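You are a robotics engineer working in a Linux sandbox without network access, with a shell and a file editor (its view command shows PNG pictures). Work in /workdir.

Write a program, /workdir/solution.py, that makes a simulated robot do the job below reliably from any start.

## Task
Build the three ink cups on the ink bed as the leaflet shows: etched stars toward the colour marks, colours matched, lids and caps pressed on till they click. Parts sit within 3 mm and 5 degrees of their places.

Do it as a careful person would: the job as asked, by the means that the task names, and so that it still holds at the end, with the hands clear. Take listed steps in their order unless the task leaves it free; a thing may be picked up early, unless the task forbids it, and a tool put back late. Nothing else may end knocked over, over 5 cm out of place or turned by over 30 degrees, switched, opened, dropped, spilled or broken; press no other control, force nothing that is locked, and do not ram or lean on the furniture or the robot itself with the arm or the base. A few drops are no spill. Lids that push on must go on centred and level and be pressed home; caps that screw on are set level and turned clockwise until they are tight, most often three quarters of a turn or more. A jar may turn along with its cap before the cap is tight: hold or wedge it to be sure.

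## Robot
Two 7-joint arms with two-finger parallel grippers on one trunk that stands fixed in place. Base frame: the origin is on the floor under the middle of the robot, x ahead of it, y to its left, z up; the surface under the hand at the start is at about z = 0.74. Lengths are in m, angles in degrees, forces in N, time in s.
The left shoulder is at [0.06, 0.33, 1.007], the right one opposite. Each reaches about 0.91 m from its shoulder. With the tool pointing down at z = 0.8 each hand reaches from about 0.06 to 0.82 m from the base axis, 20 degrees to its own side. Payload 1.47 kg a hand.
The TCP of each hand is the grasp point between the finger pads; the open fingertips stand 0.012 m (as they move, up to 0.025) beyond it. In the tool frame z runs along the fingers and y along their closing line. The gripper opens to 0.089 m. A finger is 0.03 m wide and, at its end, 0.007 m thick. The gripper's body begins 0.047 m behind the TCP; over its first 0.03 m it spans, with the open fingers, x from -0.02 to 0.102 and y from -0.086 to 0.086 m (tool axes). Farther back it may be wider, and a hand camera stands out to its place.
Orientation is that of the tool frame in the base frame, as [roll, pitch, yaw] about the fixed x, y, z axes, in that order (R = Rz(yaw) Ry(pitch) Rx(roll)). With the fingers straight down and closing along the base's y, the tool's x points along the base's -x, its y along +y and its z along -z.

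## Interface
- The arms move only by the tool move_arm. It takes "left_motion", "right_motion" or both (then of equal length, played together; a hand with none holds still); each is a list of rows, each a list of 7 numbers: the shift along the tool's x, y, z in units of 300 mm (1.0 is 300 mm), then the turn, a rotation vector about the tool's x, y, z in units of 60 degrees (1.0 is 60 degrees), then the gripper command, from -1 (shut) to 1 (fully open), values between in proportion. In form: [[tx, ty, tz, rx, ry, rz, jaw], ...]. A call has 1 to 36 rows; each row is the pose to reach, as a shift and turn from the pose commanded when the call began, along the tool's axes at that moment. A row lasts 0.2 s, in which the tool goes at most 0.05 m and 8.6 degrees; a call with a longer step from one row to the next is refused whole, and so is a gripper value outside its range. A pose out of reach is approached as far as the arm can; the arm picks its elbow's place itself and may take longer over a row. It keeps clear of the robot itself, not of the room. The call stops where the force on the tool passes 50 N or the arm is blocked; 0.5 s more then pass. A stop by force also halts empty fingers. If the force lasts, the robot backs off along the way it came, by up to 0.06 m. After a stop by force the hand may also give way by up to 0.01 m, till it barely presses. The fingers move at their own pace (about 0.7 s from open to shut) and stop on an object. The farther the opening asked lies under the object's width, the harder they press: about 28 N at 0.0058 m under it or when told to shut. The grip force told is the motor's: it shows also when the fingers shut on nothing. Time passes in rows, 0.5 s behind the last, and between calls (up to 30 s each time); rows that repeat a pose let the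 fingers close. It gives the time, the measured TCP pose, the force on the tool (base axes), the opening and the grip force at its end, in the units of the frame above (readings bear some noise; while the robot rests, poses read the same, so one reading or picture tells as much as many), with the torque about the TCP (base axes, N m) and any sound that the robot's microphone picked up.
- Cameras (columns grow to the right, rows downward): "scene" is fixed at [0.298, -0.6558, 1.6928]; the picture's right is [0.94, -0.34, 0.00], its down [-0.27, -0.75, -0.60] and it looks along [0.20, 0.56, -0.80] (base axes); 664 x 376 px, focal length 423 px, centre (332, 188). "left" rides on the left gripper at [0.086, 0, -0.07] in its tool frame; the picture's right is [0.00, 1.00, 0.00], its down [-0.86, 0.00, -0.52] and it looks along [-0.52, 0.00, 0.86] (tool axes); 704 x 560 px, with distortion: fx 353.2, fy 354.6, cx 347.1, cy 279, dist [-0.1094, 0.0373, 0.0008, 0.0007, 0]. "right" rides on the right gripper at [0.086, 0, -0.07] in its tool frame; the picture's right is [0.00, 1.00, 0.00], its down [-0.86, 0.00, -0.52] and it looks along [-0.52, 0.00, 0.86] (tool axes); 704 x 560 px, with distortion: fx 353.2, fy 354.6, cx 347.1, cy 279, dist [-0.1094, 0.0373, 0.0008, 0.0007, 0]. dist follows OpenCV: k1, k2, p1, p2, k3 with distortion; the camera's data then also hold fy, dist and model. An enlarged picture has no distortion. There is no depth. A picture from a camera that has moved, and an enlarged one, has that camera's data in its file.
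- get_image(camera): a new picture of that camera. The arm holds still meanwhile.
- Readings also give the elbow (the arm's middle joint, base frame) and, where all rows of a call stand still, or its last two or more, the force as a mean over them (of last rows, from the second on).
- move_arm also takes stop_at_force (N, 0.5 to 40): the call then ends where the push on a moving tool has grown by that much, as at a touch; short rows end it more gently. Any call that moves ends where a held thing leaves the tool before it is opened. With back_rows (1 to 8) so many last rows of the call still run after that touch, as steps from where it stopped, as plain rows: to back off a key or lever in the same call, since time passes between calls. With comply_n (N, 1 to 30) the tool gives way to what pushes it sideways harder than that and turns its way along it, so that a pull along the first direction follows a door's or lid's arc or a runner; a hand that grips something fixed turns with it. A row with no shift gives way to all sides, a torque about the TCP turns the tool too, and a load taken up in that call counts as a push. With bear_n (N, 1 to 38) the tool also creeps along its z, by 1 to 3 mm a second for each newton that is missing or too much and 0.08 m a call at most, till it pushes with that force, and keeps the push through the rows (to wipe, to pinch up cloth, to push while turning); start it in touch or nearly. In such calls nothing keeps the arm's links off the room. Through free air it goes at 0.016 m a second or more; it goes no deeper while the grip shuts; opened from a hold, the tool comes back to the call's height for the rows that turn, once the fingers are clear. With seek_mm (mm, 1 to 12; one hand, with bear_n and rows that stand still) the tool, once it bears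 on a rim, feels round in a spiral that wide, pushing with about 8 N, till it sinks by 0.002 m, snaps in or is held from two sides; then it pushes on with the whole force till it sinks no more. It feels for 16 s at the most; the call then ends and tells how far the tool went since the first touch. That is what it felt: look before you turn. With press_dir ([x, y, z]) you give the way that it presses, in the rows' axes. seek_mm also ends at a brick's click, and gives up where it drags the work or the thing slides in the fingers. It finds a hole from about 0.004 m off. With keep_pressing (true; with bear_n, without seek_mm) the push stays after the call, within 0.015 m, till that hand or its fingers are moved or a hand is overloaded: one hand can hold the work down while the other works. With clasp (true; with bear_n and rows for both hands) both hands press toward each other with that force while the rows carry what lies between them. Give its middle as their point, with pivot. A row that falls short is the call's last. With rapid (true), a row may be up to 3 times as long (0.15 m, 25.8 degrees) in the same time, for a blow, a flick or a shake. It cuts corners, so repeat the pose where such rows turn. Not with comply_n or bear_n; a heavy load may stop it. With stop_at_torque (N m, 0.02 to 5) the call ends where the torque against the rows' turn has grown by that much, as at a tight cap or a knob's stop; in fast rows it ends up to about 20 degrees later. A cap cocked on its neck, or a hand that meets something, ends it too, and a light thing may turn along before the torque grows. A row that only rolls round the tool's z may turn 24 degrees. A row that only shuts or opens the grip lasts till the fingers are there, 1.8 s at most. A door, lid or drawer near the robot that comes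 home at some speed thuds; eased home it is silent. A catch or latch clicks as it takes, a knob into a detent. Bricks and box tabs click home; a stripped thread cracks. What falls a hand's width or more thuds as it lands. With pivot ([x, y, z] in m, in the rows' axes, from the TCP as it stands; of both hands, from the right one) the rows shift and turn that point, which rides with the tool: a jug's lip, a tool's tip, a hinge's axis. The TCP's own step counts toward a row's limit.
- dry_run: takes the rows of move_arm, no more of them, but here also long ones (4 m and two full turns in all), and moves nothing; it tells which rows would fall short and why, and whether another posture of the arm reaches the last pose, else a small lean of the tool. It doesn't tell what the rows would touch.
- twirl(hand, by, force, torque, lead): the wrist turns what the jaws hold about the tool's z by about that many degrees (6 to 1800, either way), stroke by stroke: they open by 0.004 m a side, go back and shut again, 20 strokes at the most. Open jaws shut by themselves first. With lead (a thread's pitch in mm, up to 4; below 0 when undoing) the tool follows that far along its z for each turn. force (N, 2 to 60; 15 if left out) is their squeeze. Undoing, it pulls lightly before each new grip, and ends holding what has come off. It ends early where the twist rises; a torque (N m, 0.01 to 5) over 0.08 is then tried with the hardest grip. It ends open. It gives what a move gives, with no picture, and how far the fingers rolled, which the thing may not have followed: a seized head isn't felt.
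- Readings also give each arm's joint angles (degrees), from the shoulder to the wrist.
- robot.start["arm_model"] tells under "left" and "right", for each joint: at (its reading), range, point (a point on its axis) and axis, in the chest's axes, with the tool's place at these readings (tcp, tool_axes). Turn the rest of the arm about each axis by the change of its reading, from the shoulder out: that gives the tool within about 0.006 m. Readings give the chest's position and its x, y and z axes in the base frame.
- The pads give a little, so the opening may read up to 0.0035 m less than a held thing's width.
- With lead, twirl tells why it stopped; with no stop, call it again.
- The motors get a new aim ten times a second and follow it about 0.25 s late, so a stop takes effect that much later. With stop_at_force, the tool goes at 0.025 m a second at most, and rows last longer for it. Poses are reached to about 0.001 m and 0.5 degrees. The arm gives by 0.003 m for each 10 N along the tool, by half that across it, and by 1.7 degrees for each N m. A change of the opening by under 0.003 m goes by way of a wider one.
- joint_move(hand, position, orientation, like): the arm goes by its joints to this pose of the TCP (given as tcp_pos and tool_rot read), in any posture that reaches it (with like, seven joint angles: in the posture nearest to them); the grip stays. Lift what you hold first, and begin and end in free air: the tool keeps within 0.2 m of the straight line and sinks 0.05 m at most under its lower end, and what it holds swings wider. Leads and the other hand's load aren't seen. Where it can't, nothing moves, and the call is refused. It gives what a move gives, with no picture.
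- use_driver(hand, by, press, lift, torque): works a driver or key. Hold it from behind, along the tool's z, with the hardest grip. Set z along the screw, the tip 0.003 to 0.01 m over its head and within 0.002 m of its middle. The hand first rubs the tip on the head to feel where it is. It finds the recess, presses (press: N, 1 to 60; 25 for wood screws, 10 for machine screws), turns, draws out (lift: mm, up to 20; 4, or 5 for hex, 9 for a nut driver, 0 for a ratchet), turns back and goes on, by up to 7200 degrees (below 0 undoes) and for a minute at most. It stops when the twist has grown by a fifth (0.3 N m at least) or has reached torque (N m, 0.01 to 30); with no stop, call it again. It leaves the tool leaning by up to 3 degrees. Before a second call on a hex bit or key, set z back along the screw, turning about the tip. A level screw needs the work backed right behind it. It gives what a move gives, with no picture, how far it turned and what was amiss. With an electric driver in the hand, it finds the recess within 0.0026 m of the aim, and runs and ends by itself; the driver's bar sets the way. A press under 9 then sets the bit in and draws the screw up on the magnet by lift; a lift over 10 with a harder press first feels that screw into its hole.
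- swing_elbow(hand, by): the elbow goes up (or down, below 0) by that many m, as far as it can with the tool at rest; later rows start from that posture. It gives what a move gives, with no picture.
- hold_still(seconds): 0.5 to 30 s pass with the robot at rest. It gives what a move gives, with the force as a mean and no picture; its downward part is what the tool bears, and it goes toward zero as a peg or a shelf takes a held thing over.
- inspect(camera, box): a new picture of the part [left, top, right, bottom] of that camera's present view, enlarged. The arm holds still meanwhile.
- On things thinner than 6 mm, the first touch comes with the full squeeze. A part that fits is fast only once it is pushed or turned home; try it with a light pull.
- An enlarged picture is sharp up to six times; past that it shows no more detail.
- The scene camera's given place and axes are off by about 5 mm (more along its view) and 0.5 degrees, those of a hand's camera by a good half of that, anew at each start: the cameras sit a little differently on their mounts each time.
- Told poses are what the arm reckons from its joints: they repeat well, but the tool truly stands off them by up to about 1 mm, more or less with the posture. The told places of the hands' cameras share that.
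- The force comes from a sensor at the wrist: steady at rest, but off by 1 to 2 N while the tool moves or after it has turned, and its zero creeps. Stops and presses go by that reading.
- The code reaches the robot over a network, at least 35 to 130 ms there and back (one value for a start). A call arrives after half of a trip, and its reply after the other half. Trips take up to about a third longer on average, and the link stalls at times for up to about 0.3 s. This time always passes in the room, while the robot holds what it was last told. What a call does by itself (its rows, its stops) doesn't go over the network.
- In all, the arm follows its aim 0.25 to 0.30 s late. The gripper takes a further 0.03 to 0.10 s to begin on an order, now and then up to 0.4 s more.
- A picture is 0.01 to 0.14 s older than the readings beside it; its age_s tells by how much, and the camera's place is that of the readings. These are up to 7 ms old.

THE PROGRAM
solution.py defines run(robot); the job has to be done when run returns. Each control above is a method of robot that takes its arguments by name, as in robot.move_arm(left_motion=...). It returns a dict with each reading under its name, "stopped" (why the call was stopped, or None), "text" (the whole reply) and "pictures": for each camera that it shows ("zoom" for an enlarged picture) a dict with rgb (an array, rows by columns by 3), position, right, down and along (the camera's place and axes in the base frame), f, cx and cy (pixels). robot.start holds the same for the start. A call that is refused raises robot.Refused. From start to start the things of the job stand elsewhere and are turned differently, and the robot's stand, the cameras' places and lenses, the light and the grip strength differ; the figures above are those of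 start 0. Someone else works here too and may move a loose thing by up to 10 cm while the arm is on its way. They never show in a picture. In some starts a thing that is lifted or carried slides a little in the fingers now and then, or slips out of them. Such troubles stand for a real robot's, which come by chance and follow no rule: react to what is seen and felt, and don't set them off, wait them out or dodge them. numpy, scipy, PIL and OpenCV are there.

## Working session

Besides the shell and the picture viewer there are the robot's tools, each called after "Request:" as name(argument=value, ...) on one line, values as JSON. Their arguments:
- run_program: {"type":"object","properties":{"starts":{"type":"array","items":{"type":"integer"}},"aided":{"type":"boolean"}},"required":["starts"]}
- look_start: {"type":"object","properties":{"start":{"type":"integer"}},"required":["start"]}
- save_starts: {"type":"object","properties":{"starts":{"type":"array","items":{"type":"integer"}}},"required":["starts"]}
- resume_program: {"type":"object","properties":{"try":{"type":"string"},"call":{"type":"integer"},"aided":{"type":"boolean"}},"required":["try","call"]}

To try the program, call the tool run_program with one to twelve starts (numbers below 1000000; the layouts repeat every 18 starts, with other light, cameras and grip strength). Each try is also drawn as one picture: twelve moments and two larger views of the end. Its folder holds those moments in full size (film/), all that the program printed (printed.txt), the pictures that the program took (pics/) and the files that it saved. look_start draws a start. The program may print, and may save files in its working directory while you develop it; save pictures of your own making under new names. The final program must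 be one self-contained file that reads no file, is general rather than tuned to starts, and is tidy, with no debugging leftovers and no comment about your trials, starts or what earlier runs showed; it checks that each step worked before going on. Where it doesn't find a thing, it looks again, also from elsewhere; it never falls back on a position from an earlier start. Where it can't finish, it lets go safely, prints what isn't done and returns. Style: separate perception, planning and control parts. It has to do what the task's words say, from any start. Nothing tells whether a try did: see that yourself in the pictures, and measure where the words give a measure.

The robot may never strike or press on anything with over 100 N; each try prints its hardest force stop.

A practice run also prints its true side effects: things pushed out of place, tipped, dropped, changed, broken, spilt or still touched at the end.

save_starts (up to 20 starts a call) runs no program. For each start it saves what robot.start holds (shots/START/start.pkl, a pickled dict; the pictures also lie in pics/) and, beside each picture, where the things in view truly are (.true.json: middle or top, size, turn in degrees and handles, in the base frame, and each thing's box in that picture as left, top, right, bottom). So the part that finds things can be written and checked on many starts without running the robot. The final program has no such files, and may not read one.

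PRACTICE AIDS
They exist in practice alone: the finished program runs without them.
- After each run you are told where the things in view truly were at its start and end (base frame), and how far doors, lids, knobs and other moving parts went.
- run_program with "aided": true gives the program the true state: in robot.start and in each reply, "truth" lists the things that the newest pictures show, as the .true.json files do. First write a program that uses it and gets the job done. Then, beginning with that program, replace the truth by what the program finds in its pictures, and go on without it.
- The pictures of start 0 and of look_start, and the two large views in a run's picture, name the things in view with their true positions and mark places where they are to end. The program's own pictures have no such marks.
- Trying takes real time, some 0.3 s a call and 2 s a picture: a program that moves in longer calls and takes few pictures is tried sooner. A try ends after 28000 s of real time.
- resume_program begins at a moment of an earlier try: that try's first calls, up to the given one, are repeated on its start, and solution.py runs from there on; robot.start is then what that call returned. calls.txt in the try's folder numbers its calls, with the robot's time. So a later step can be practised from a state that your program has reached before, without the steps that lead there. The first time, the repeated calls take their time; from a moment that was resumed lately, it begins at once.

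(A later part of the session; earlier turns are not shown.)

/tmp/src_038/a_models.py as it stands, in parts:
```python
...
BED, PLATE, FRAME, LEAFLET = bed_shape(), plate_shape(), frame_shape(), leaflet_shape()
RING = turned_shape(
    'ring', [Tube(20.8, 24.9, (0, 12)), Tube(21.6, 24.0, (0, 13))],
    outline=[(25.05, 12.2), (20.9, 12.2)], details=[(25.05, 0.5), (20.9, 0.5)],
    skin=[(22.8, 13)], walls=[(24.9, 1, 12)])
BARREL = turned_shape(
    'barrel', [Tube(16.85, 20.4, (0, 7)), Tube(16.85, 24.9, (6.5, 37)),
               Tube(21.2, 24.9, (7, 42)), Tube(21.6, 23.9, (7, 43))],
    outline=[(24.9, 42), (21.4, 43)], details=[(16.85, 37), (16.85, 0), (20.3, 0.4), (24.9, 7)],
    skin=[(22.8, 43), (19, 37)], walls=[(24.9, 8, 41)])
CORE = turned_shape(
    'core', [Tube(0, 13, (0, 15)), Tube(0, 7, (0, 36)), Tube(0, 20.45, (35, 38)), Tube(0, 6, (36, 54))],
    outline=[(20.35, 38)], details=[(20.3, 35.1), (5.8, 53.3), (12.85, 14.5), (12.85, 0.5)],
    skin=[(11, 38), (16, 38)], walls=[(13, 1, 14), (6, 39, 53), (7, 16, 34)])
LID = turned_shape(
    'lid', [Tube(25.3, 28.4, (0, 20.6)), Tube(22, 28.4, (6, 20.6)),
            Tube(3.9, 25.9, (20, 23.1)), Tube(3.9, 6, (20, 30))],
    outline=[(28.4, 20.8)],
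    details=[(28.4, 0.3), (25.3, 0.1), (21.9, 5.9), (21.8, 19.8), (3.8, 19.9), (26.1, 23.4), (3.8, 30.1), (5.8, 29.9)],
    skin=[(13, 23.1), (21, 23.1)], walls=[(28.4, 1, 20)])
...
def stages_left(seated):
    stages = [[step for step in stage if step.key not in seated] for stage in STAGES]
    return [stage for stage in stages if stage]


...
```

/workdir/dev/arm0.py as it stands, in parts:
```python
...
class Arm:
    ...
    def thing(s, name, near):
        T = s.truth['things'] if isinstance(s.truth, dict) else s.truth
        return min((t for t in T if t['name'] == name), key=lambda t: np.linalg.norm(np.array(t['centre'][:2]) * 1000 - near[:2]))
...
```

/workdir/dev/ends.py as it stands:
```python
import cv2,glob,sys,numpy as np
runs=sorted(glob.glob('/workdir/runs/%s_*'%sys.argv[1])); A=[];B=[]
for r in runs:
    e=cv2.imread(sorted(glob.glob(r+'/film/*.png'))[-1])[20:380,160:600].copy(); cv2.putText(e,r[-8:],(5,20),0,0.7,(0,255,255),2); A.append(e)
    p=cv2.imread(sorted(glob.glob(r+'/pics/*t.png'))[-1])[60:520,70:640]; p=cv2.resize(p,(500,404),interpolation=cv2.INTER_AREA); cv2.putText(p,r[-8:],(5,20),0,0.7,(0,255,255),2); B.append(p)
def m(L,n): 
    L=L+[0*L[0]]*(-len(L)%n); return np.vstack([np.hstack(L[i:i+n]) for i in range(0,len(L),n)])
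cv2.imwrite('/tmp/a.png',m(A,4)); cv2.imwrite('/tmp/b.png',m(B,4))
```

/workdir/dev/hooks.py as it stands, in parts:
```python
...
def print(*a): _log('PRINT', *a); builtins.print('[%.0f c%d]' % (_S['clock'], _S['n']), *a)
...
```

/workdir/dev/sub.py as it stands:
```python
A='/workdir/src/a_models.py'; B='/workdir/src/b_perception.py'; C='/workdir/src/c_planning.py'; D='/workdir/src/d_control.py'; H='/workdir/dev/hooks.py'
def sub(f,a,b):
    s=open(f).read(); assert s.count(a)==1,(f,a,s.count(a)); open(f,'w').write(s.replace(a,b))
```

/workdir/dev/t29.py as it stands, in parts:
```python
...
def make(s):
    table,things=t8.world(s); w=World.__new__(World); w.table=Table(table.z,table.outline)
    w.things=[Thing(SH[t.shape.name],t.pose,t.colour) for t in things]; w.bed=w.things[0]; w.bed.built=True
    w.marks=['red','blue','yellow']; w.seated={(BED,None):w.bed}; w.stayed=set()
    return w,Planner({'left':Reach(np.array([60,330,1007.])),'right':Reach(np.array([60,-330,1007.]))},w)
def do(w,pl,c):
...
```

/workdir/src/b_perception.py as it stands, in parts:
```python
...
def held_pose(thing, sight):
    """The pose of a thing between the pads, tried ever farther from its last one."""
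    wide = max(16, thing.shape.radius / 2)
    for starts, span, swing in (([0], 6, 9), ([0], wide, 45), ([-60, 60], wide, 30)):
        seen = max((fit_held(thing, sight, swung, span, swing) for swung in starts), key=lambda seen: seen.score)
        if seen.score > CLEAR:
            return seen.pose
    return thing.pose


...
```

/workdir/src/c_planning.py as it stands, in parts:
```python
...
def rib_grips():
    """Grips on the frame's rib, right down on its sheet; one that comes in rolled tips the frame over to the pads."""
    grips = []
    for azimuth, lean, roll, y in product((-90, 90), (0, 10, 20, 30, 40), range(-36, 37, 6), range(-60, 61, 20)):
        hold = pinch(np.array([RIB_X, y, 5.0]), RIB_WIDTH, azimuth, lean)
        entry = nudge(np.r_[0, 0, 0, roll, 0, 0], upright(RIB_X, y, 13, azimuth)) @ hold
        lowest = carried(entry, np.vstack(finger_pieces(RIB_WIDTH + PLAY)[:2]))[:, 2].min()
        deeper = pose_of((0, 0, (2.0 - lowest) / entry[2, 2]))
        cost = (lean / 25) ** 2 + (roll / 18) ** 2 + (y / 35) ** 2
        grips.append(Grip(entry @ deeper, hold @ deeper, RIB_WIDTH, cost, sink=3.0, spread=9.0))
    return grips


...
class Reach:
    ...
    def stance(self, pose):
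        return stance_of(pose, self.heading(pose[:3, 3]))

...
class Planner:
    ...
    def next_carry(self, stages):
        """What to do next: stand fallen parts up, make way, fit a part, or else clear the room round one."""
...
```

View /tmp/m.png

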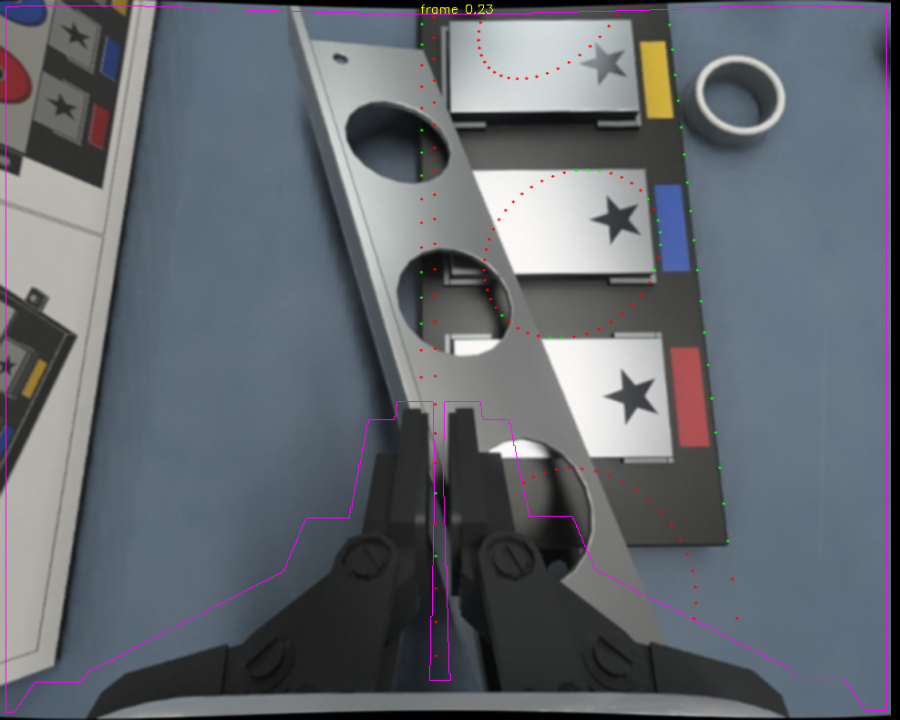

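```bash
cd /workdir/dev; cat > e70.py <<'EOF'
from sub import *
sub(B,'''    wide = max(16, thing.shape.radius / 2)
    for starts, span, swing in (([0], 6, 9), ([0], wide, 45), ([-60, 60], wide, 30)):
''','''    wide = max(16, thing.shape.radius / 2)
    tries = [([0], 6, 9), ([0], wide, 45)]
    if thing.shape in (BARREL, CORE, LID):      # the others, seen from the side, look too much like what is behind
        tries.append(([-60, 60], wide, 30))
    for starts, span, swing in tries:
''')
sub(C,'''    grips = []
    for azimuth, lean, roll, y in product((-90, 90), (0, 10, 20, 30, 40), range(-36, 37, 6), range(-60, 61, 20)):
''','''    grips = []
    slants = [(lean, roll) for lean in range(0, 41, 10) for roll in range(-36, 37, 6) if lean + abs(roll) <= 56]
    for azimuth, (lean, roll), y in product((-90, 90), slants, range(-60, 61, 20)):
''')
EOF
PYTHONPATH=. python3 e70.py; cd ..; awk 'length>120' src/*.py; cat dev/t55.py; cat dev/t29.py | head -50; cat dev/build.sh
```

```text
from t29 import *
def sim2(a):
    s,blind=a; w,pl=make(s); pl.blind=[blind]; out=[]
    while stages_left(w.seated) and len(out)<50:
        t0=time.time(); c=pl.next_carry(stages_left(w.seated)); dt=time.time()-t0
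        if c is None: out.append('FAIL'); break
        r=pl.reaches[c.hand]; do(w,pl,c)
        out.append(('*' if c.hand==blind else '')+c.thing.shape.name[:2]+('%d'%round(r.stance(c.put)[4]) if c.step else '>'))
    return '%d %s (%d) '%(s,blind[0],len(out))+' '.join(out)
if __name__=='__main__':
    r=Reach(np.array([60,330,1007.]))
    for by in (100,0,-200):
        print([round(r.outlook(np.array([x,by+y,740.]),340,0,25)[4]) for x, y in ((450, 500), (650, 500), (850, 400), (850, 130), (650, 170), (450, 170),(450, -500), (650, -500), (850, -400), (850, -130), (650, -170), (450, -170))])
    for d in (500,700,800,870,950,1100): print(d,[round(r.outlook(np.array([60+d,330,750.]),dd,t,10)[4]) for t,dd in ((0,250),(80,250),(130,210),(40,210))])
    for s in Pool(2).imap(sim2,[(s,b) for s in (8,15,3,1,14,4) for b in ('left','right')]): print(s,flush=True)
from lib import *
import t8
from multiprocessing import Pool
np.set_printoptions(suppress=True,precision=0,linewidth=200)
def make(s):
    table,things=t8.world(s); w=World.__new__(World); w.table=Table(table.z,table.outline)
    w.things=[Thing(SH[t.shape.name],t.pose,t.colour) for t in things]; w.bed=w.things[0]; w.bed.built=True
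    w.marks=['red','blue','yellow']; w.seated={(BED,None):w.bed}; w.stayed=set()
    return w,Planner({'left':Reach(np.array([60,330,1007.])),'right':Reach(np.array([60,-330,1007.]))},w)
def do(w,pl,c):
    r=pl.reaches[c.hand]; a=r.stance(c.pick); b=r.stance(c.put); w.things.remove(c.thing); load=replace(c.thing,pose=inverse(c.grip.hold))
    t0=time.time(); goal=pl.lookout(c.hand,b,c.grip.width,load) if c.step else pl.first_clear(c.hand,b,c.grip.width,load)
    route=pl.route(c.hand,a,goal,c.grip.width,load); dt=time.time()-t0
    txt='%s%s%d'%(c.thing.shape.name[:2],c.hand[0].upper(),round(a[4]))+('' if c.step else '>%d'%round(b[4]))+('(%.0f)'%c.cost if c.cost>15 else '')
    if route is None: txt+='NOROUTE'
    else:
        z=np.array([q[2] for q in route])-a[2]; txt+='/%d:%d'%(len(route),np.median(z))+('[r%.0fs]'%dt if dt>2 else '')
    t=c.goal; w.things.append(t)
    if c.step: w.add_to_work(t,c.step)
    else: t.pose=t.at_rest(w.table.z)
    return txt,t
def sim(s):
    w,pl=make(s); out=[]
    while stages_left(w.seated) and len(out)<40:
        t0=time.time(); c=pl.next_carry(stages_left(w.seated)); dt=time.time()-t0
        if c is None: out.append('FAIL'); break
        out.append(do(w,pl,c)[0]+('[%.0fs]'%dt if dt>4 else ''))
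    return '%d (%d) '%(s,len(out))+' '.join(out)
if __name__=='__main__':
    for s in Pool(2).imap(sim,map(int,sys.argv[1:])): print(s,flush=True)
#!/bin/bash
cd /workdir; cat src/[a-y]_*.py > solution.py
for f in "$@"; do cat dev/$f.py >> solution.py; done
python3 -c "import ast;ast.parse(open('solution.py').read())" && python3 -m pyflakes solution.py 2>/dev/null | head; wc -l solution.py
```

```bash
cd /workdir/dev; cat > t62.py <<'EOF'
from t29 import *
def sim2(a):
    s,blind=a; w,pl=make(s); pl.blind=[blind] if blind else []; out=[]
    while stages_left(w.seated) and len(out)<50 and (FRAME,None) not in w.seated and not any(k[0] is RING for k in w.seated):
        c=pl.next_carry(stages_left(w.seated))
        if c is None: out.append('FAIL'); break
        r=pl.reaches[c.hand]; do(w,pl,c)
        if c.thing.shape is FRAME: out.append(('*' if c.hand==blind else '')+c.hand[0]+'%d/%d(%.0f)'%(*r.stance(c.pick)[4:6],c.cost)+('' if c.step else '>'))
    return '%d %s: '%(s,(blind or '-')[0])+' '.join(out)
if __name__=='__main__':
    R=list(Pool(2).imap(sim2,[(s,b) for s in range(18) for b in (None,'left','right')]))
    for k in range(0,len(R),3): print(' | '.join(R[k:k+3]))
EOF
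time OMP_NUM_THREADS=1 python3 t62.py
```

```text
0 -: r9/12(3) | 0 l: r9/12(3) | 0 r: l29/24(14)> l9/5(3)
1 -: r19/-12(17)> l30/6(11) | 1 l: r19/-12(17)> r29/-5(10) | 1 r: l10/30(22)> l29/6(11)
2 -: r9/-23(4) | 2 l: r9/-23(4) | 2 r: *r9/-23(22)> l29/0(7)
3 -: l10/23(4) | 3 l: r19/-35(13) | 3 r: l10/23(4)
4 -: r0/-17(2) | 4 l: r0/-17(2) | 4 r: *r10/-17(21)> l29/0(7)
5 -: r10/-23(4) | 5 l: r10/-23(4) | 5 r: l19/35(13)
6 -: l10/23(4) | 6 l: r9/-23(5) | 6 r: l10/23(4)
7 -: r9/-29(6) | 7 l: r9/-29(6) | 7 r: l10/29(7)
8 -: r0/-17(2) | 8 l: r0/-17(2) | 8 r: *r10/-17(22)> l30/0(7)
9 -: r9/-23(4) | 9 l: r9/-23(4) | 9 r: *r29/-17(23)> l30/0(7)
10 -: r9/-35(9) | 10 l: r9/-35(9) | 10 r: l20/35(11)
11 -: r10/-23(5) | 11 l: r10/-23(5) | 11 r: l19/23(8)
12 -: r10/-29(7) | 12 l: r10/-29(7) | 12 r: l9/35(9)
13 -: l9/23(5) | 13 l: r10/-23(5) | 13 r: l9/23(5)
14 -: r9/-23(4) | 14 l: r9/-23(4) | 14 r: l10/23(5)
15 -: r10/-17(3) | 15 l: r10/-17(3) | 15 r: *r10/-17(32)
16 -: r9/-23(4) | 16 l: r9/-23(4) | 16 r: *r9/-23(23)> l30/0(7)
17 -: r9/-23(5) | 17 l: r9/-23(5) | 17 r: l10/23(5)
real	2m16.452s
user	4m29.369s
sys	0m0.120s
```

```bash
cd /workdir; dev/build.sh; rm -rf /tmp/src_049; cp -r src /tmp/src_049; tail -15 solution.py; grep -n "open(\|pickle\|truth" solution.py
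```

```text
2400 solution.py
                    self.world.things.append(arm.release(min(arm.width + PLAY, FULL_OPENING)))

    def undone(self):
        return [str(step) for stage in stages_left(self.world.seated if self.world else ()) for step in stage]


def run(robot):
    builder = Builder(robot)
    for task in builder.build, builder.withdraw:
        try:
            task()
        except (Stuck, Trouble, robot.Refused) as reason:
            print(f'Stopped: {reason}.')
    undone = builder.undone()
    print('Not done: ' + ', '.join(undone) + '.' if undone else 'All three ink cups are built.')
```

Request:
run_program(starts=[146,147,148,149,150,151,152,153,154,155,156,157])

```text
start 146: the program ran to its end; ended at 821 s after 397 calls; force stops 0; side effects: none; picture: runs/049_start146/film.png
truly, at the start (base frame, m): etched plate middle [0.424, 0.366, 0.745], turned -173.0 degrees; etched plate middle [0.643, 0.206, 0.745], turned -154.0 degrees; etched plate middle [0.519, 0.083, 0.745], turned -12.0 degrees; cup frame middle [0.801, -0.131, 0.75], turned -92.0 degrees; doctor ring middle [0.744, 0.158, 0.746], turned 28.0 degrees; doctor ring middle [0.89, 0.328, 0.746], turned 42.0 degrees; doctor ring middle [0.534, 0.377, 0.746], turned 101.0 degrees; cup barrel middle [0.872, 0.21, 0.761], turned 57.0 degrees; cup barrel middle [0.62, 0.431, 0.761], turned 122.0 degrees; cup barrel middle [0.703, 0.321, 0.761], turned -73.0 degrees; magnet core middle [0.563, -0.321, 0.767], turned 41.0 degrees; magnet core middle [0.557, -0.131, 0.767], turned -85.0 degrees; magnet core middle [0.651, -0.336, 0.767], turned 92.0 degrees; cup lid middle [0.656, -0.424, 0.755], turned 20.0 degrees; cup lid middle [0.465, -0.101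, 0.755], turned 11.0 degrees; cup lid middle [0.511, -0.56, 0.755], turned -148.0 degrees
truly, at the end (base frame, m): etched plate middle [0.65, -0.012, 0.761], turned -90.0 degrees; etched plate middle [0.651, -0.1, 0.761], turned -90.0 degrees; etched plate middle [0.65, -0.188, 0.761], turned -90.0 degrees; cup frame middle [0.673, -0.1, 0.777], turned -90.0 degrees; doctor ring middle [0.67, -0.101, 0.772], turned 22.0 degrees; doctor ring middle [0.67, -0.189, 0.772], turned 51.0 degrees; cup barrel middle [0.67, -0.011, 0.793], turned 33.0 degrees; cup barrel middle [0.67, -0.1, 0.793], turned 86.0 degrees; cup barrel middle [0.671, -0.189, 0.793], turned -127.0 degrees; magnet core middle [0.671, -0.011, 0.801], turned -77.0 degrees; magnet core middle [0.671, -0.1, 0.801], turned 116.0 degrees; cup lid middle [0.67, -0.011, 0.824], turned 60.0 degrees; cup lid middle [0.67, -0.1, 0.824], turned 10.0 degrees; cup lid middle [0.671, -0.189, 0.824], turned -112.0 degrees; filler cap middle [0.67, -0.011, 0.841], turned -92.0 degrees
All three ink cups are built.

start 147: the program ran to its end; ended at 798 s after 379 calls; force stops 0; side effects: none; picture: runs/049_start147/film.png
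truly, at the start (base frame, m): etched plate middle [0.577, 0.529, 0.745], turned 124.0 degrees; etched plate middle [0.481, 0.379, 0.745], turned 67.0 degrees; etched plate middle [0.407, 0.172, 0.745], turned -169.0 degrees; cup frame middle [0.798, 0.103, 0.75], turned -90.0 degrees; doctor ring middle [0.538, 0.197, 0.746], turned 20.0 degrees; doctor ring middle [0.633, 0.385, 0.746], turned 7.0 degrees; doctor ring middle [0.9, 0.456, 0.746], turned 166.0 degrees; cup barrel middle [0.726, 0.575, 0.761], turned 57.0 degrees; cup barrel middle [0.733, 0.378, 0.761], turned -117.0 degrees; cup barrel middle [0.813, 0.315, 0.761], turned -10.0 degrees; magnet core middle [0.632, -0.126, 0.767], turned 119.0 degrees; magnet core middle [0.709, -0.124, 0.767], turned -154.0 degrees; magnet core middle [0.737, -0.295, 0.767], turned 8.0 degrees; cup lid middle [0.526, -0.087, 0.755], turned 12.0 degrees; cup lid middle [0.791, -0.113, 0.755], turned 88.0 degrees; cup lid middle [0.521, -0.179, 0.755], turned -21.0 degrees
truly, at the end (base frame, m): etched plate middle [0.65, 0.188, 0.761], turned -90.0 degrees; etched plate middle [0.65, 0.1, 0.761], turned -90.0 degrees; etched plate middle [0.65, 0.012, 0.761], turned -90.0 degrees; cup frame middle [0.673, 0.1, 0.777], turned -90.0 degrees; doctor ring middle [0.67, 0.011, 0.772], turned 22.0 degrees; doctor ring middle [0.669, 0.1, 0.772], turned 1.0 degrees; doctor ring middle [0.669, 0.188, 0.772], turned 146.0 degrees; cup barrel middle [0.669, 0.187, 0.793], turned 27.0 degrees; cup barrel middle [0.669, 0.1, 0.793], turned -140.0 degrees; cup barrel middle [0.67, 0.012, 0.793], turned -33.0 degrees; magnet core middle [0.669, 0.1, 0.801], turned -133.0 degrees; cup lid middle [0.669, 0.187, 0.824],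 turned 29.0 degrees; cup lid middle [0.669, 0.1, 0.824], turned 111.0 degrees; cup lid middle [0.67, 0.012, 0.824], turned 9.0 degrees; filler cap middle [0.67, 0.012, 0.841], turned 1.0 degrees; filler cap middle [0.669, 0.187, 0.841], turned -156.0 degrees
All three ink cups are built.

start 148: the program ran to its end; ended at 790 s after 375 calls; force stops 0; side effects: none; picture: runs/049_start148/film.png
truly, at the start (base frame, m): etched plate middle [0.604, 0.379, 0.745], turned -84.0 degrees; etched plate middle [0.369, 0.308, 0.745], turned -79.0 degrees; etched plate middle [0.386, 0.15, 0.745], turned -66.0 degrees; cup frame middle [0.785, -0.166, 0.75], turned -86.0 degrees; doctor ring middle [0.594, 0.124, 0.746], turned 6.0 degrees; doctor ring middle [0.608, 0.261, 0.746], turned -150.0 degrees; doctor ring middle [0.842, 0.286, 0.746], turned -180.0 degrees; cup barrel middle [0.522, -0.053, 0.761], turned 174.0 degrees; cup barrel middle [0.829, 0.424, 0.761], turned 156.0 degrees; cup barrel middle [0.861, 0.155, 0.761], turned -149.0 degrees; magnet core middle [0.559, -0.227, 0.767], turned -8.0 degrees; magnet core middle [0.456, -0.342, 0.767], turned -10.0 degrees; magnet core middle [0.429, -0.557, 0.767], turned -112.0 degrees; cup lid middle [0.551, -0.393, 0.755], turned -86.0 degrees; cup lid middle [0.478, -0.138, 0.755], turned -91.0 degrees; cup lid middle [0.727, -0.471, 0.755], turned 166.0 degrees
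truly, at the end (base frame, m): etched plate middle [0.65, -0.1, 0.761], turned -90.0 degrees; etched plate middle [0.65, -0.012, 0.761], turned -90.0 degrees; etched plate middle [0.65, -0.188, 0.761], turned -89.0 degrees; cup frame middle [0.673, -0.1, 0.777], turned -90.0 degrees; doctor ring middle [0.669, -0.189, 0.772], turned -27.0 degrees; doctor ring middle [0.669, -0.101, 0.772], turned -159.0 degrees; doctor ring middle [0.669, -0.012, 0.772], turned 178.0 degrees; cup barrel middle [0.669, -0.012, 0.793], turned 170.0 degrees; cup barrel middle [0.67, -0.1, 0.793], turned 111.0 degrees; cup barrel middle [0.669, -0.188, 0.793], turned 179.0 degrees; magnet core middle [0.67, -0.012, 0.801], turned 3.0 degrees; cup lid middle [0.669, -0.012, 0.824], turned -51.0 degrees; cup lid middle [0.67, -0.1, 0.824], turned -96.0 degrees; cup lid middle [0.669, -0.188, 0.824], turned -170.0 degrees
Trying again: the core slipped out of the fingers.
All three ink cups are built.

start 149: the program ran to its end; ended at 748 s after 365 calls; force stops 0; side effects: none; picture: runs/049_start149/film.png
truly, at the start (base frame, m): etched plate middle [0.583, 0.344, 0.745], turned -171.0 degrees; etched plate middle [0.577, 0.164, 0.745], turned 113.0 degrees; etched plate middle [0.367, 0.159, 0.745], turned -168.0 degrees; cup frame middle [0.798, -0.1, 0.75], turned -90.0 degrees; doctor ring middle [0.662, 0.294, 0.746], turned -96.0 degrees; doctor ring middle [0.755, 0.353, 0.746], turned 14.0 degrees; doctor ring middle [0.767, 0.173, 0.746], turned 32.0 degrees; cup barrel middle [0.388, 0.291, 0.761], turned 26.0 degrees; cup barrel middle [0.743, 0.272, 0.761], turned 151.0 degrees; cup barrel middle [0.535, 0.011, 0.761], turned -13.0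 degrees; magnet core middle [0.605, -0.459, 0.767], turned 80.0 degrees; magnet core middle [0.704, -0.552, 0.767], turned -89.0 degrees; magnet core middle [0.472, -0.181, 0.767], turned 87.0 degrees; cup lid middle [0.796, -0.349, 0.755], turned -150.0 degrees; cup lid middle [0.525, -0.107, 0.755], turned -16.0 degrees; cup lid middle [0.44, -0.397, 0.755], turned 73.0 degrees
truly, at the end (base frame, m): etched plate middle [0.65, -0.1, 0.761], turned -90.0 degrees; etched plate middle [0.65, -0.188, 0.761], turned -90.0 degrees; etched plate middle [0.65, -0.012, 0.761], turned -90.0 degrees; cup frame middle [0.672, -0.1, 0.777], turned -90.0 degrees; doctor ring middle [0.669, -0.189, 0.772], turned -146.0 degrees; doctor ring middle [0.669, -0.012, 0.772], turned -11.0 degrees; doctor ring middle [0.668, -0.1, 0.772], turned 34.0 degrees; cup barrel middle [0.669, -0.011, 0.793], turned -101.0 degrees; cup barrel middle [0.668, -0.1, 0.793], turned 123.0 degrees; cup barrel middle [0.669, -0.188, 0.793], turned -34.0 degrees; magnet core middle [0.669, -0.011, 0.801], turned 91.0 degrees; cup lid middle [0.669, -0.011, 0.824], turned -124.0 degrees; cup lid middle [0.668, -0.1, 0.824], turned -15.0 degrees; cup lid middle [0.669, -0.188, 0.824], turned 92.0 degrees; filler cap middle [0.668, -0.1, 0.841], turned 173.0 degrees; filler cap middle [0.669, -0.011, 0.841], turned -89.0 degrees
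All three ink cups are built.

start 150: the program ran to its end; ended at 724 s after 353 calls; force stops 0; side effects: none; picture: runs/049_start150/film.png
truly, at the start (base frame, m): etched plate middle [0.39, 0.419, 0.745], turned -6.0 degrees; etched plate middle [0.58, 0.305, 0.745], turned 85.0 degrees; etched plate middle [0.461, 0.15, 0.745], turned -153.0 degrees; cup frame middle [0.771, 0.019, 0.75], turned -91.0 degrees; doctor ring middle [0.428, 0.308, 0.746], turned -175.0 degrees; doctor ring middle [0.678, 0.345, 0.746], turned 94.0 degrees; doctor ring middle [0.745, 0.484, 0.746], turned 51.0 degrees; cup barrel middle [0.839, 0.405, 0.761], turned -161.0 degrees; cup barrel middle [0.714, 0.231, 0.761], turned -127.0 degrees; cup barrel middle [0.753, 0.343, 0.761], turned 17.0 degrees; magnet core middle [0.452, 0.007, 0.767], turned 45.0 degrees; magnet core middle [0.516, -0.186, 0.767], turned 1.0 degrees; magnet core middle [0.736, -0.254, 0.767], turned -170.0 degrees; cup lid middle [0.601, -0.49, 0.755], turned 163.0 degrees; cup lid middle [0.84, -0.288, 0.755], turned -86.0 degrees; cup lid middle [0.642, -0.374, 0.755], turned 74.0 degrees
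truly, at the end (base frame, m): etched plate middle [0.65, 0.0, 0.761], turned -90.0 degrees; etched plate middle [0.65, 0.088, 0.761], turned -90.0 degrees; etched plate middle [0.65, -0.088, 0.761], turned -90.0 degrees; cup frame middle [0.673, 0.0, 0.777], turned -90.0 degrees; doctor ring middle [0.669, -0.001, 0.772], turned -174.0 degrees; doctor ring middle [0.669, -0.088, 0.772], turned 78.0 degrees; doctor ring middle [0.67, 0.087, 0.772], turned 25.0 degrees; cup barrel middle [0.67, 0.088, 0.793], turned 174.0 degrees; cup barrel middle [0.669, -0.001, 0.793], turned -151.0 degrees; cup barrel middle [0.669, -0.089, 0.793], turned -18.0 degrees; cup lid middle [0.67, 0.088, 0.824], turned -140.0 degrees; cup lid middle [0.669, -0.001, 0.824], turned -62.0 degrees; cup lid middle [0.669, -0.089, 0.824], turned 98.0 degrees; filler cap middle [0.67, 0.088, 0.841], turned 142.0 degrees; filler cap middle [0.669, -0.001, 0.841], turned -116.0 degrees; filler cap middle [0.669, -0.089, 0.841], turned -122.0 degrees
Trying again: the fingers did not shut on the plate.
All three ink cups are built.

start 151: the program ran to its end; ended at 455 s after 212 calls; force stops 0; side effects: none; picture: runs/049_start151/film.png
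truly, at the start (base frame, m): etched plate middle [0.426, 0.308, 0.745], turned 28.0 degrees; etched plate middle [0.562, 0.294, 0.745], turned 107.0 degrees; etched plate middle [0.685, 0.527, 0.745], turned -15.0 degrees; cup frame middle [0.798, 0.0, 0.75], turned -90.0 degrees; doctor ring middle [0.448, 0.094, 0.746], turned -118.0 degrees; doctor ring middle [0.63, 0.392, 0.746], turned -95.0 degrees; doctor ring middle [0.518, 0.462, 0.746], turned 19.0 degrees; cup barrel middle [0.814, 0.2, 0.761], turned 15.0 degrees; cup barrel middle [0.749, 0.336, 0.761], turned -111.0 degrees; cup barrel middle [0.928, 0.345, 0.761], turned 4.0 degrees; magnet core middle [0.65, -0.473, 0.767], turned -46.0 degrees; magnet core middle [0.701, -0.358, 0.767], turned -48.0 degrees; magnet core middle [0.7, -0.233, 0.767], turned 16.0 degrees; cup lid middle [0.363, -0.383, 0.755], turned -5.0 degrees; cup lid middle [0.439, -0.198, 0.755], turned 158.0 degrees; cup lid middle [0.904, -0.413, 0.755], turned 79.0 degrees
truly, at the end (base frame, m): etched plate middle [0.65, 0.0, 0.761], turned -90.0 degrees; etched plate middle [0.65, 0.088, 0.761], turned -90.0 degrees; etched plate middle [0.65, -0.088, 0.761], turned -90.0 degrees; cup frame middle [0.673, 0.0, 0.777], turned -90.0 degrees; doctor ring middle [0.671, -0.001, 0.772], turned -102.0 degrees; doctor ring middle [0.671, 0.087, 0.772], turned -13.0 degrees; cup barrel middle [0.866, 0.082, 0.765], turned 174.0 degrees; cup barrel middle [0.671, -0.002, 0.793], turned -128.0 degrees; cup barrel middle [0.668, -0.089, 0.793], turned -43.0 degrees; magnet core middle [0.65, -0.473, 0.767], turned -46.0 degrees; magnet core middle [0.701, -0.358, 0.767], turned -48.0 degrees; magnet core middle [0.7, -0.233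, 0.767], turned 16.0 degrees; cup lid middle [0.363, -0.383, 0.755], turned -5.0 degrees; cup lid middle [0.439, -0.198, 0.755], turned 158.0 degrees; cup lid middle [0.904, -0.413, 0.755], turned 79.0 degrees; filler cap middle [0.47, -0.284, 0.747], turned 162.0 degrees
Trying again: the red barrel slipped out of the fingers.
Stopped: no hand can bring the barrel of the left cup.
Not done: the barrel of the left cup, the core of the left cup, the core of the middle cup, the core of the right cup, the lid of the left cup, the lid of the middle cup, the lid of the right cup, the cap of the left cup, the cap of the middle cup, the cap of the right cup.

start 152: the program ran to its end; ended at 757 s after 358 calls; force stops 0; side effects: none; picture: runs/049_start152/film.png
truly, at the start (base frame, m): etched plate middle [0.656, 0.4, 0.745], turned -76.0 degrees; etched plate middle [0.561, 0.24, 0.745], turned 75.0 degrees; etched plate middle [0.491, 0.15, 0.745], turned -95.0 degrees; cup frame middle [0.783, -0.183, 0.75], turned -83.0 degrees; doctor ring middle [0.38, 0.111, 0.746], turned 173.0 degrees; doctor ring middle [0.489, 0.03, 0.746], turned 164.0 degrees; doctor ring middle [0.45, 0.427, 0.746], turned 112.0 degrees; cup barrel middle [0.443, 0.338, 0.761], turned -38.0 degrees; cup barrel middle [0.793, 0.327, 0.761], turned 25.0 degrees; cup barrel middle [0.79, 0.221, 0.761], turned 172.0 degrees; magnet core middle [0.366, -0.387, 0.767], turned -14.0 degrees; magnet core middle [0.551, -0.056, 0.767], turned -51.0 degrees; magnet core middle [0.539, -0.482, 0.767], turned 47.0 degrees; cup lid middle [0.659, -0.445, 0.755], turned 136.0 degrees; cup lid middle [0.562, -0.363, 0.755], turned 112.0 degrees; cup lid middle [0.399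, -0.251, 0.755], turned 112.0 degrees
truly, at the end (base frame, m): etched plate middle [0.651, -0.1, 0.761], turned -90.0 degrees; etched plate middle [0.65, -0.012, 0.761], turned -90.0 degrees; etched plate middle [0.65, -0.187, 0.761], turned -90.0 degrees; cup frame middle [0.673, -0.1, 0.777], turned -90.0 degrees; doctor ring middle [0.669, -0.1, 0.772], turned 125.0 degrees; doctor ring middle [0.669, -0.188, 0.772], turned 146.0 degrees; doctor ring middle [0.67, -0.011, 0.772], turned 79.0 degrees; cup barrel middle [0.67, -0.011, 0.793], turned -13.0 degrees; cup barrel middle [0.669, -0.1, 0.793], turned -15.0 degrees; cup barrel middle [0.669, -0.189, 0.793], turned 145.0 degrees; cup lid middle [0.67, -0.011, 0.824], turned 169.0 degrees; cup lid middle [0.669, -0.1, 0.824], turned 139.0 degrees; cup lid middle [0.669, -0.189, 0.824], turned 109.0 degrees; filler cap middle [0.669, -0.1, 0.841], turned -111.0 degrees; filler cap middle [0.669, -0.189, 0.841], turned 125.0 degrees; filler cap middle [0.67, -0.011, 0.841], turned 97.0 degrees
All three ink cups are built.

start 153: the program ran to its end; ended at 966 s after 430 calls; force stops 0; side effects: none; picture: runs/049_start153/film.png
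truly, at the start (base frame, m): etched plate middle [0.479, 0.33, 0.745], turned -113.0 degrees; etched plate middle [0.581, 0.217, 0.745], turned 79.0 degrees; etched plate middle [0.86, 0.215, 0.745], turned -142.0 degrees; cup frame middle [0.807, -0.066, 0.75], turned -101.0 degrees; doctor ring middle [0.512, -0.039, 0.746], turned 88.0 degrees; doctor ring middle [0.755, 0.213, 0.746], turned 80.0 degrees; doctor ring middle [0.692, 0.083, 0.746], turned 120.0 degrees; cup barrel middle [0.603, 0.346, 0.761], turned 121.0 degrees; cup barrel middle [0.696, 0.365, 0.761], turned 67.0 degrees; cup barrel middle [0.355, 0.183, 0.761], turned 129.0 degrees; magnet core middle [0.728, -0.445, 0.767], turned 152.0 degrees; magnet core middle [0.461, -0.58, 0.767], turned -5.0 degrees; magnet core middle [0.539, -0.374, 0.767], turned 83.0 degrees; cup lid middle [0.839, -0.297, 0.755], turned 66.0 degrees; cup lid middle [0.682, -0.315, 0.755], turned -180.0 degrees; cup lid middle [0.447, -0.186, 0.755], turned 178.0 degrees
truly, at the end (base frame, m): etched plate middle [0.65, -0.099, 0.761], turned -90.0 degrees; etched plate middle [0.65, -0.187, 0.761], turned -90.0 degrees; etched plate middle [0.65, -0.012, 0.761], turned -90.0 degrees; cup frame middle [0.673, -0.1, 0.777], turned -90.0 degrees; doctor ring middle [0.669, -0.187, 0.772], turned 77.0 degrees; doctor ring middle [0.67, -0.1, 0.772], turned 87.0 degrees; doctor ring middle [0.67, -0.013, 0.772], turned -140.0 degrees; cup barrel middle [0.67, -0.012, 0.793], turned 110.0 degrees; cup barrel middle [0.67, -0.099, 0.793], turned 43.0 degrees; cup barrel middle [0.669, -0.187, 0.793], turned 100.0 degrees; cup lid middle [0.67, -0.012, 0.824], turned 92.0 degrees; cup lid middle [0.67, -0.099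, 0.824], turned -106.0 degrees; cup lid middle [0.669, -0.187, 0.824], turned 161.0 degrees; filler cap middle [0.669, -0.187, 0.841], turned -60.0 degrees
Trying again: the plate slipped out of the fingers.
All three ink cups are built.

start 154: the program ran to its end; ended at 758 s after 377 calls; force stops 0; side effects: none; picture: runs/049_start154/film.png
truly, at the start (base frame, m): etched plate middle [0.598, 0.485, 0.745], turned -120.0 degrees; etched plate middle [0.485, 0.36, 0.745], turned -143.0 degrees; etched plate middle [0.514, -0.053, 0.745], turned 63.0 degrees; cup frame middle [0.829, -0.033, 0.75], turned -83.0 degrees; doctor ring middle [0.461, 0.045, 0.746], turned 71.0 degrees; doctor ring middle [0.544, 0.146, 0.746], turned 120.0 degrees; doctor ring middle [0.641, 0.307, 0.746], turned -149.0 degrees; cup barrel middle [0.715, 0.209, 0.761], turned 48.0 degrees; cup barrel middle [0.715, 0.469, 0.761], turned 78.0 degrees; cup barrel middle [0.793, 0.296, 0.761], turned -96.0 degrees; magnet core middle [0.675, -0.246, 0.767], turned 176.0 degrees; magnet core middle [0.565, -0.26, 0.767], turned -110.0 degrees; magnet core middle [0.722, -0.508, 0.767], turned 21.0 degrees; cup lid middle [0.642, -0.427, 0.755], turned 89.0 degrees; cup lid middle [0.919, -0.271, 0.755], turned 18.0 degrees; cup lid middle [0.805, -0.247, 0.755], turned 19.0 degrees
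truly, at the end (base frame, m): etched plate middle [0.65, 0.088, 0.761], turned -90.0 degrees; etched plate middle [0.65, 0.0, 0.761], turned -90.0 degrees; etched plate middle [0.65, -0.088, 0.761], turned -90.0 degrees; cup frame middle [0.673, 0.0, 0.777], turned -90.0 degrees; doctor ring middle [0.67, -0.087, 0.772], turned 42.0 degrees; doctor ring middle [0.67, 0.0, 0.772], turned 137.0 degrees; doctor ring middle [0.67, 0.089, 0.772], turned -166.0 degrees; cup barrel middle [0.67, 0.088, 0.793], turned 41.0 degrees; cup barrel middle [0.67, 0.001, 0.793], turned 40.0 degrees; cup barrel middle [0.67, -0.087, 0.793], turned -124.0 degrees; cup lid middle [0.67, 0.088, 0.824], turned 130.0 degrees; cup lid middle [0.67, 0.001, 0.824], turned 42.0 degrees; cup lid middle [0.67, -0.087, 0.824], turned 31.0 degrees; filler cap middle [0.67, -0.087, 0.841], turned -91.0 degrees; filler cap middle [0.67, 0.001, 0.841], turned -130.0 degrees; filler cap middle [0.67, 0.088, 0.841], turned -22.0 degrees
Trying again: the fingers did not shut on the ring.
All three ink cups are built.

start 155: the program ran to its end; ended at 732 s after 361 calls; force stops 0; side effects: none; picture: runs/049_start155/film.png
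truly, at the start (base frame, m): etched plate middle [0.767, 0.485, 0.745], turned 49.0 degrees; etched plate middle [0.889, 0.271, 0.745], turned -81.0 degrees; etched plate middle [0.464, 0.163, 0.745], turned 65.0 degrees; cup frame middle [0.787, -0.078, 0.75], turned -80.0 degrees; doctor ring middle [0.754, 0.17, 0.746], turned 2.0 degrees; doctor ring middle [0.434, 0.33, 0.746], turned -43.0 degrees; doctor ring middle [0.625, 0.451, 0.746], turned 50.0 degrees; cup barrel middle [0.572, 0.284, 0.761], turned -44.0 degrees; cup barrel middle [0.664, 0.307, 0.761], turned 159.0 degrees; cup barrel middle [0.456, 0.497, 0.761], turned -92.0 degrees; magnet core middle [0.751, -0.498, 0.767], turned 112.0 degrees; magnet core middle [0.752, -0.286, 0.767], turned 172.0 degrees; magnet core middle [0.582, -0.471, 0.767], turned 134.0 degrees; cup lid middle [0.423, -0.208, 0.755], turned 70.0 degrees; cup lid middle [0.561, -0.188, 0.755], turned 99.0 degrees; cup lid middle [0.798, -0.36, 0.755], turned -82.0 degrees
truly, at the end (base frame, m): etched plate middle [0.65, 0.001, 0.761], turned -90.0 degrees; etched plate middle [0.65, 0.088, 0.761], turned -90.0 degrees; etched plate middle [0.65, -0.087, 0.761], turned -90.0 degrees; cup frame middle [0.673, 0.0, 0.777], turned -90.0 degrees; doctor ring middle [0.669, -0.088, 0.772], turned -3.0 degrees; doctor ring middle [0.67, 0.0, 0.772], turned -53.0 degrees; doctor ring middle [0.669, 0.087, 0.772], turned 25.0 degrees; cup barrel middle [0.669, 0.088, 0.793], turned -59.0 degrees; cup barrel middle [0.67, 0.0, 0.793], turned 145.0 degrees; cup barrel middle [0.669, -0.087, 0.793], turned -148.0 degrees; cup lid middle [0.669, 0.088, 0.824], turned 27.0 degrees; cup lid middle [0.67, 0.0, 0.824], turned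 104.0 degrees; cup lid middle [0.669, -0.087, 0.824], turned -58.0 degrees; filler cap middle [0.669, -0.087, 0.841], turned 63.0 degrees; filler cap middle [0.669, 0.088, 0.841], turned 76.0 degrees; filler cap middle [0.67, 0.0, 0.841], turned -70.0 degrees
Trying again: the fingers did not shut on the core.
All three ink cups are built.

start 156: the program ran to its end; ended at 756 s after 381 calls; force stops 0; side effects: none; picture: runs/049_start156/film.png
truly, at the start (base frame, m): etched plate middle [0.542, 0.345, 0.745], turned -117.0 degrees; etched plate middle [0.48, 0.071, 0.745], turned 56.0 degrees; etched plate middle [0.44, 0.245, 0.745], turned -90.0 degrees; cup frame middle [0.816, -0.024, 0.75], turned -93.0 degrees; doctor ring middle [0.528, -0.109, 0.746], turned -1.0 degrees; doctor ring middle [0.476, 0.513, 0.746], turned 19.0 degrees; doctor ring middle [0.715, 0.289, 0.746], turned 34.0 degrees; cup barrel middle [0.764, 0.366, 0.761], turned 4.0 degrees; cup barrel middle [0.702, 0.47, 0.761], turned -47.0 degrees; cup barrel middle [0.609, 0.199, 0.761], turned -31.0 degrees; magnet core middle [0.499, -0.27, 0.767], turned 84.0 degrees; magnet core middle [0.439, -0.098, 0.767], turned -29.0 degrees; magnet core middle [0.657, -0.311, 0.767], turned 2.0 degrees; cup lid middle [0.61, -0.441, 0.755], turned -148.0 degrees; cup lid middle [0.703, -0.227, 0.755], turned 79.0 degrees; cup lid middle [0.786, -0.465, 0.755], turned -178.0 degrees
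truly, at the end (base frame, m): etched plate middle [0.65, 0.089, 0.761], turned -90.0 degrees; etched plate middle [0.65, -0.088, 0.761], turned -90.0 degrees; etched plate middle [0.65, 0.0, 0.761], turned -90.0 degrees; cup frame middle [0.672, 0.001, 0.777], turned -90.0 degrees; doctor ring middle [0.669, -0.088, 0.772], turned -11.0 degrees; doctor ring middle [0.669, 0.089, 0.772], turned -17.0 degrees; doctor ring middle [0.67, 0.0, 0.772], turned 38.0 degrees; cup barrel middle [0.669, 0.089, 0.793], turned -18.0 degrees; cup barrel middle [0.67, 0.0, 0.793], turned -84.0 degrees; cup barrel middle [0.669, -0.088, 0.793], turned -57.0 degrees; magnet core middle [0.67, 0.0, 0.801], turned 34.0 degrees; cup lid middle [0.669, 0.089, 0.824], turned -112.0 degrees; cup lid middle [0.67, 0.0, 0.824], turned 98.0 degrees; cup lid middle [0.669, -0.088, 0.824], turned -149.0 degrees; filler cap middle [0.669, -0.088, 0.841], turned -32.0 degrees; filler cap middle [0.67, 0.0, 0.841], turned -48.0 degrees
Trying again: the plate does not look seated.
All three ink cups are built.

start 157: the program ran to its end; ended at 743 s after 350 calls; force stops 0; side effects: none; picture: runs/049_start157/film.png
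truly, at the start (base frame, m): etched plate middle [0.451, 0.377, 0.745], turned 164.0 degrees; etched plate middle [0.63, 0.329, 0.745], turned 109.0 degrees; etched plate middle [0.501, 0.142, 0.745], turned -86.0 degrees; cup frame middle [0.78, 0.018, 0.75], turned -97.0 degrees; doctor ring middle [0.653, 0.222, 0.746], turned 9.0 degrees; doctor ring middle [0.511, -0.038, 0.746], turned 177.0 degrees; doctor ring middle [0.566, 0.498, 0.746], turned -176.0 degrees; cup barrel middle [0.755, 0.225, 0.761], turned 166.0 degrees; cup barrel middle [0.774, 0.307, 0.761], turned 76.0 degrees; cup barrel middle [0.758, 0.445, 0.761], turned 35.0 degrees; magnet core middle [0.642, -0.284, 0.767], turned 82.0 degrees; magnet core middle [0.793, -0.3, 0.767], turned -68.0 degrees; magnet core middle [0.669, -0.378, 0.767], turned 173.0 degrees; cup lid middle [0.783, -0.408, 0.755], turned 68.0 degrees; cup lid middle [0.429, -0.043, 0.755], turned 42.0 degrees; cup lid middle [0.818, -0.212, 0.755], turned 98.0 degrees
truly, at the end (base frame, m): etched plate middle [0.65, 0.001, 0.761], turned -90.0 degrees; etched plate middle [0.65, 0.088, 0.761], turned -90.0 degrees; etched plate middle [0.65, -0.088, 0.761], turned -90.0 degrees; cup frame middle [0.672, 0.0, 0.777], turned -90.0 degrees; doctor ring middle [0.67, -0.001, 0.772], turned -34.0 degrees; doctor ring middle [0.668, -0.088, 0.772], turned 146.0 degrees; doctor ring middle [0.669, 0.088, 0.772], turned 152.0 degrees; cup barrel middle [0.669, 0.088, 0.793], turned 157.0 degrees; cup barrel middle [0.669, 0.0, 0.793], turned 56.0 degrees; cup barrel middle [0.669, -0.088, 0.793], turned -14.0 degrees; magnet core middle [0.67, -0.001, 0.801], turned -41.0 degrees; magnet core middle [0.669, -0.088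, 0.801], turned -151.0 degrees; cup lid middle [0.669, 0.088, 0.824], turned 106.0 degrees; cup lid middle [0.669, 0.0, 0.824], turned 60.0 degrees; cup lid middle [0.669, -0.088, 0.824], turned 110.0 degrees; filler cap middle [0.669, 0.0, 0.841], turned -127.0 degrees
All three ink cups are built.
```

```bash
cd /workdir; python3 dev/ends.py 049; ls runs/049_start151 runs/049_start151/film; ls runs/049_start151/pics | tail -12; tail -32 runs/049_start151/calls.txt | cut -c1-170
```

```text
runs/049_start151:
calls.txt
film
film.png
pics
printed.txt
solution.py

runs/049_start151/film:
00_0s.png
01_17s.png
02_43s.png
03_59s.png
04_91s.png
05_128s.png
06_177s.png
07_209s.png
08_268s.png
09_317s.png
10_395s.png
11_455s.png
227_left.json
227_left.png
234_left.json
234_left.png
236_left.json
236_left.png
243_left.json
243_left.png
245_left.json
245_left.png
248_left.json
248_left.png
181 389.8 s move_arm
182 391.2 s move_arm
183 391.2 s get_image
184 395.4 s move_arm
185 398.4 s joint_move
186 400.8 s move_arm
187 400.8 s get_image
188 402.4 s move_arm
189 405.1 s move_arm
190 406.7 s move_arm
191 412.9 s move_arm
192 412.9 s get_image
193 414.9 s move_arm
194 416.1 s move_arm
195 418.1 s move_arm
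196 419.1 s move_arm
197 420.6 s move_arm
198 420.7 s get_image
199 423.4 s move_arm
200 423.4 s get_image
201 424.9 s move_arm
202 427.8 s move_arm
203 429.5 s move_arm
204 432.7 s move_arm
205 434.1 s move_arm
206 435.5 s move_arm
207 435.6 s get_image
208 438.9 s move_arm
209 438.9 s get_image
210 444.2 s move_arm
211 444.3 s get_image
212 454.9 s move_arm
```

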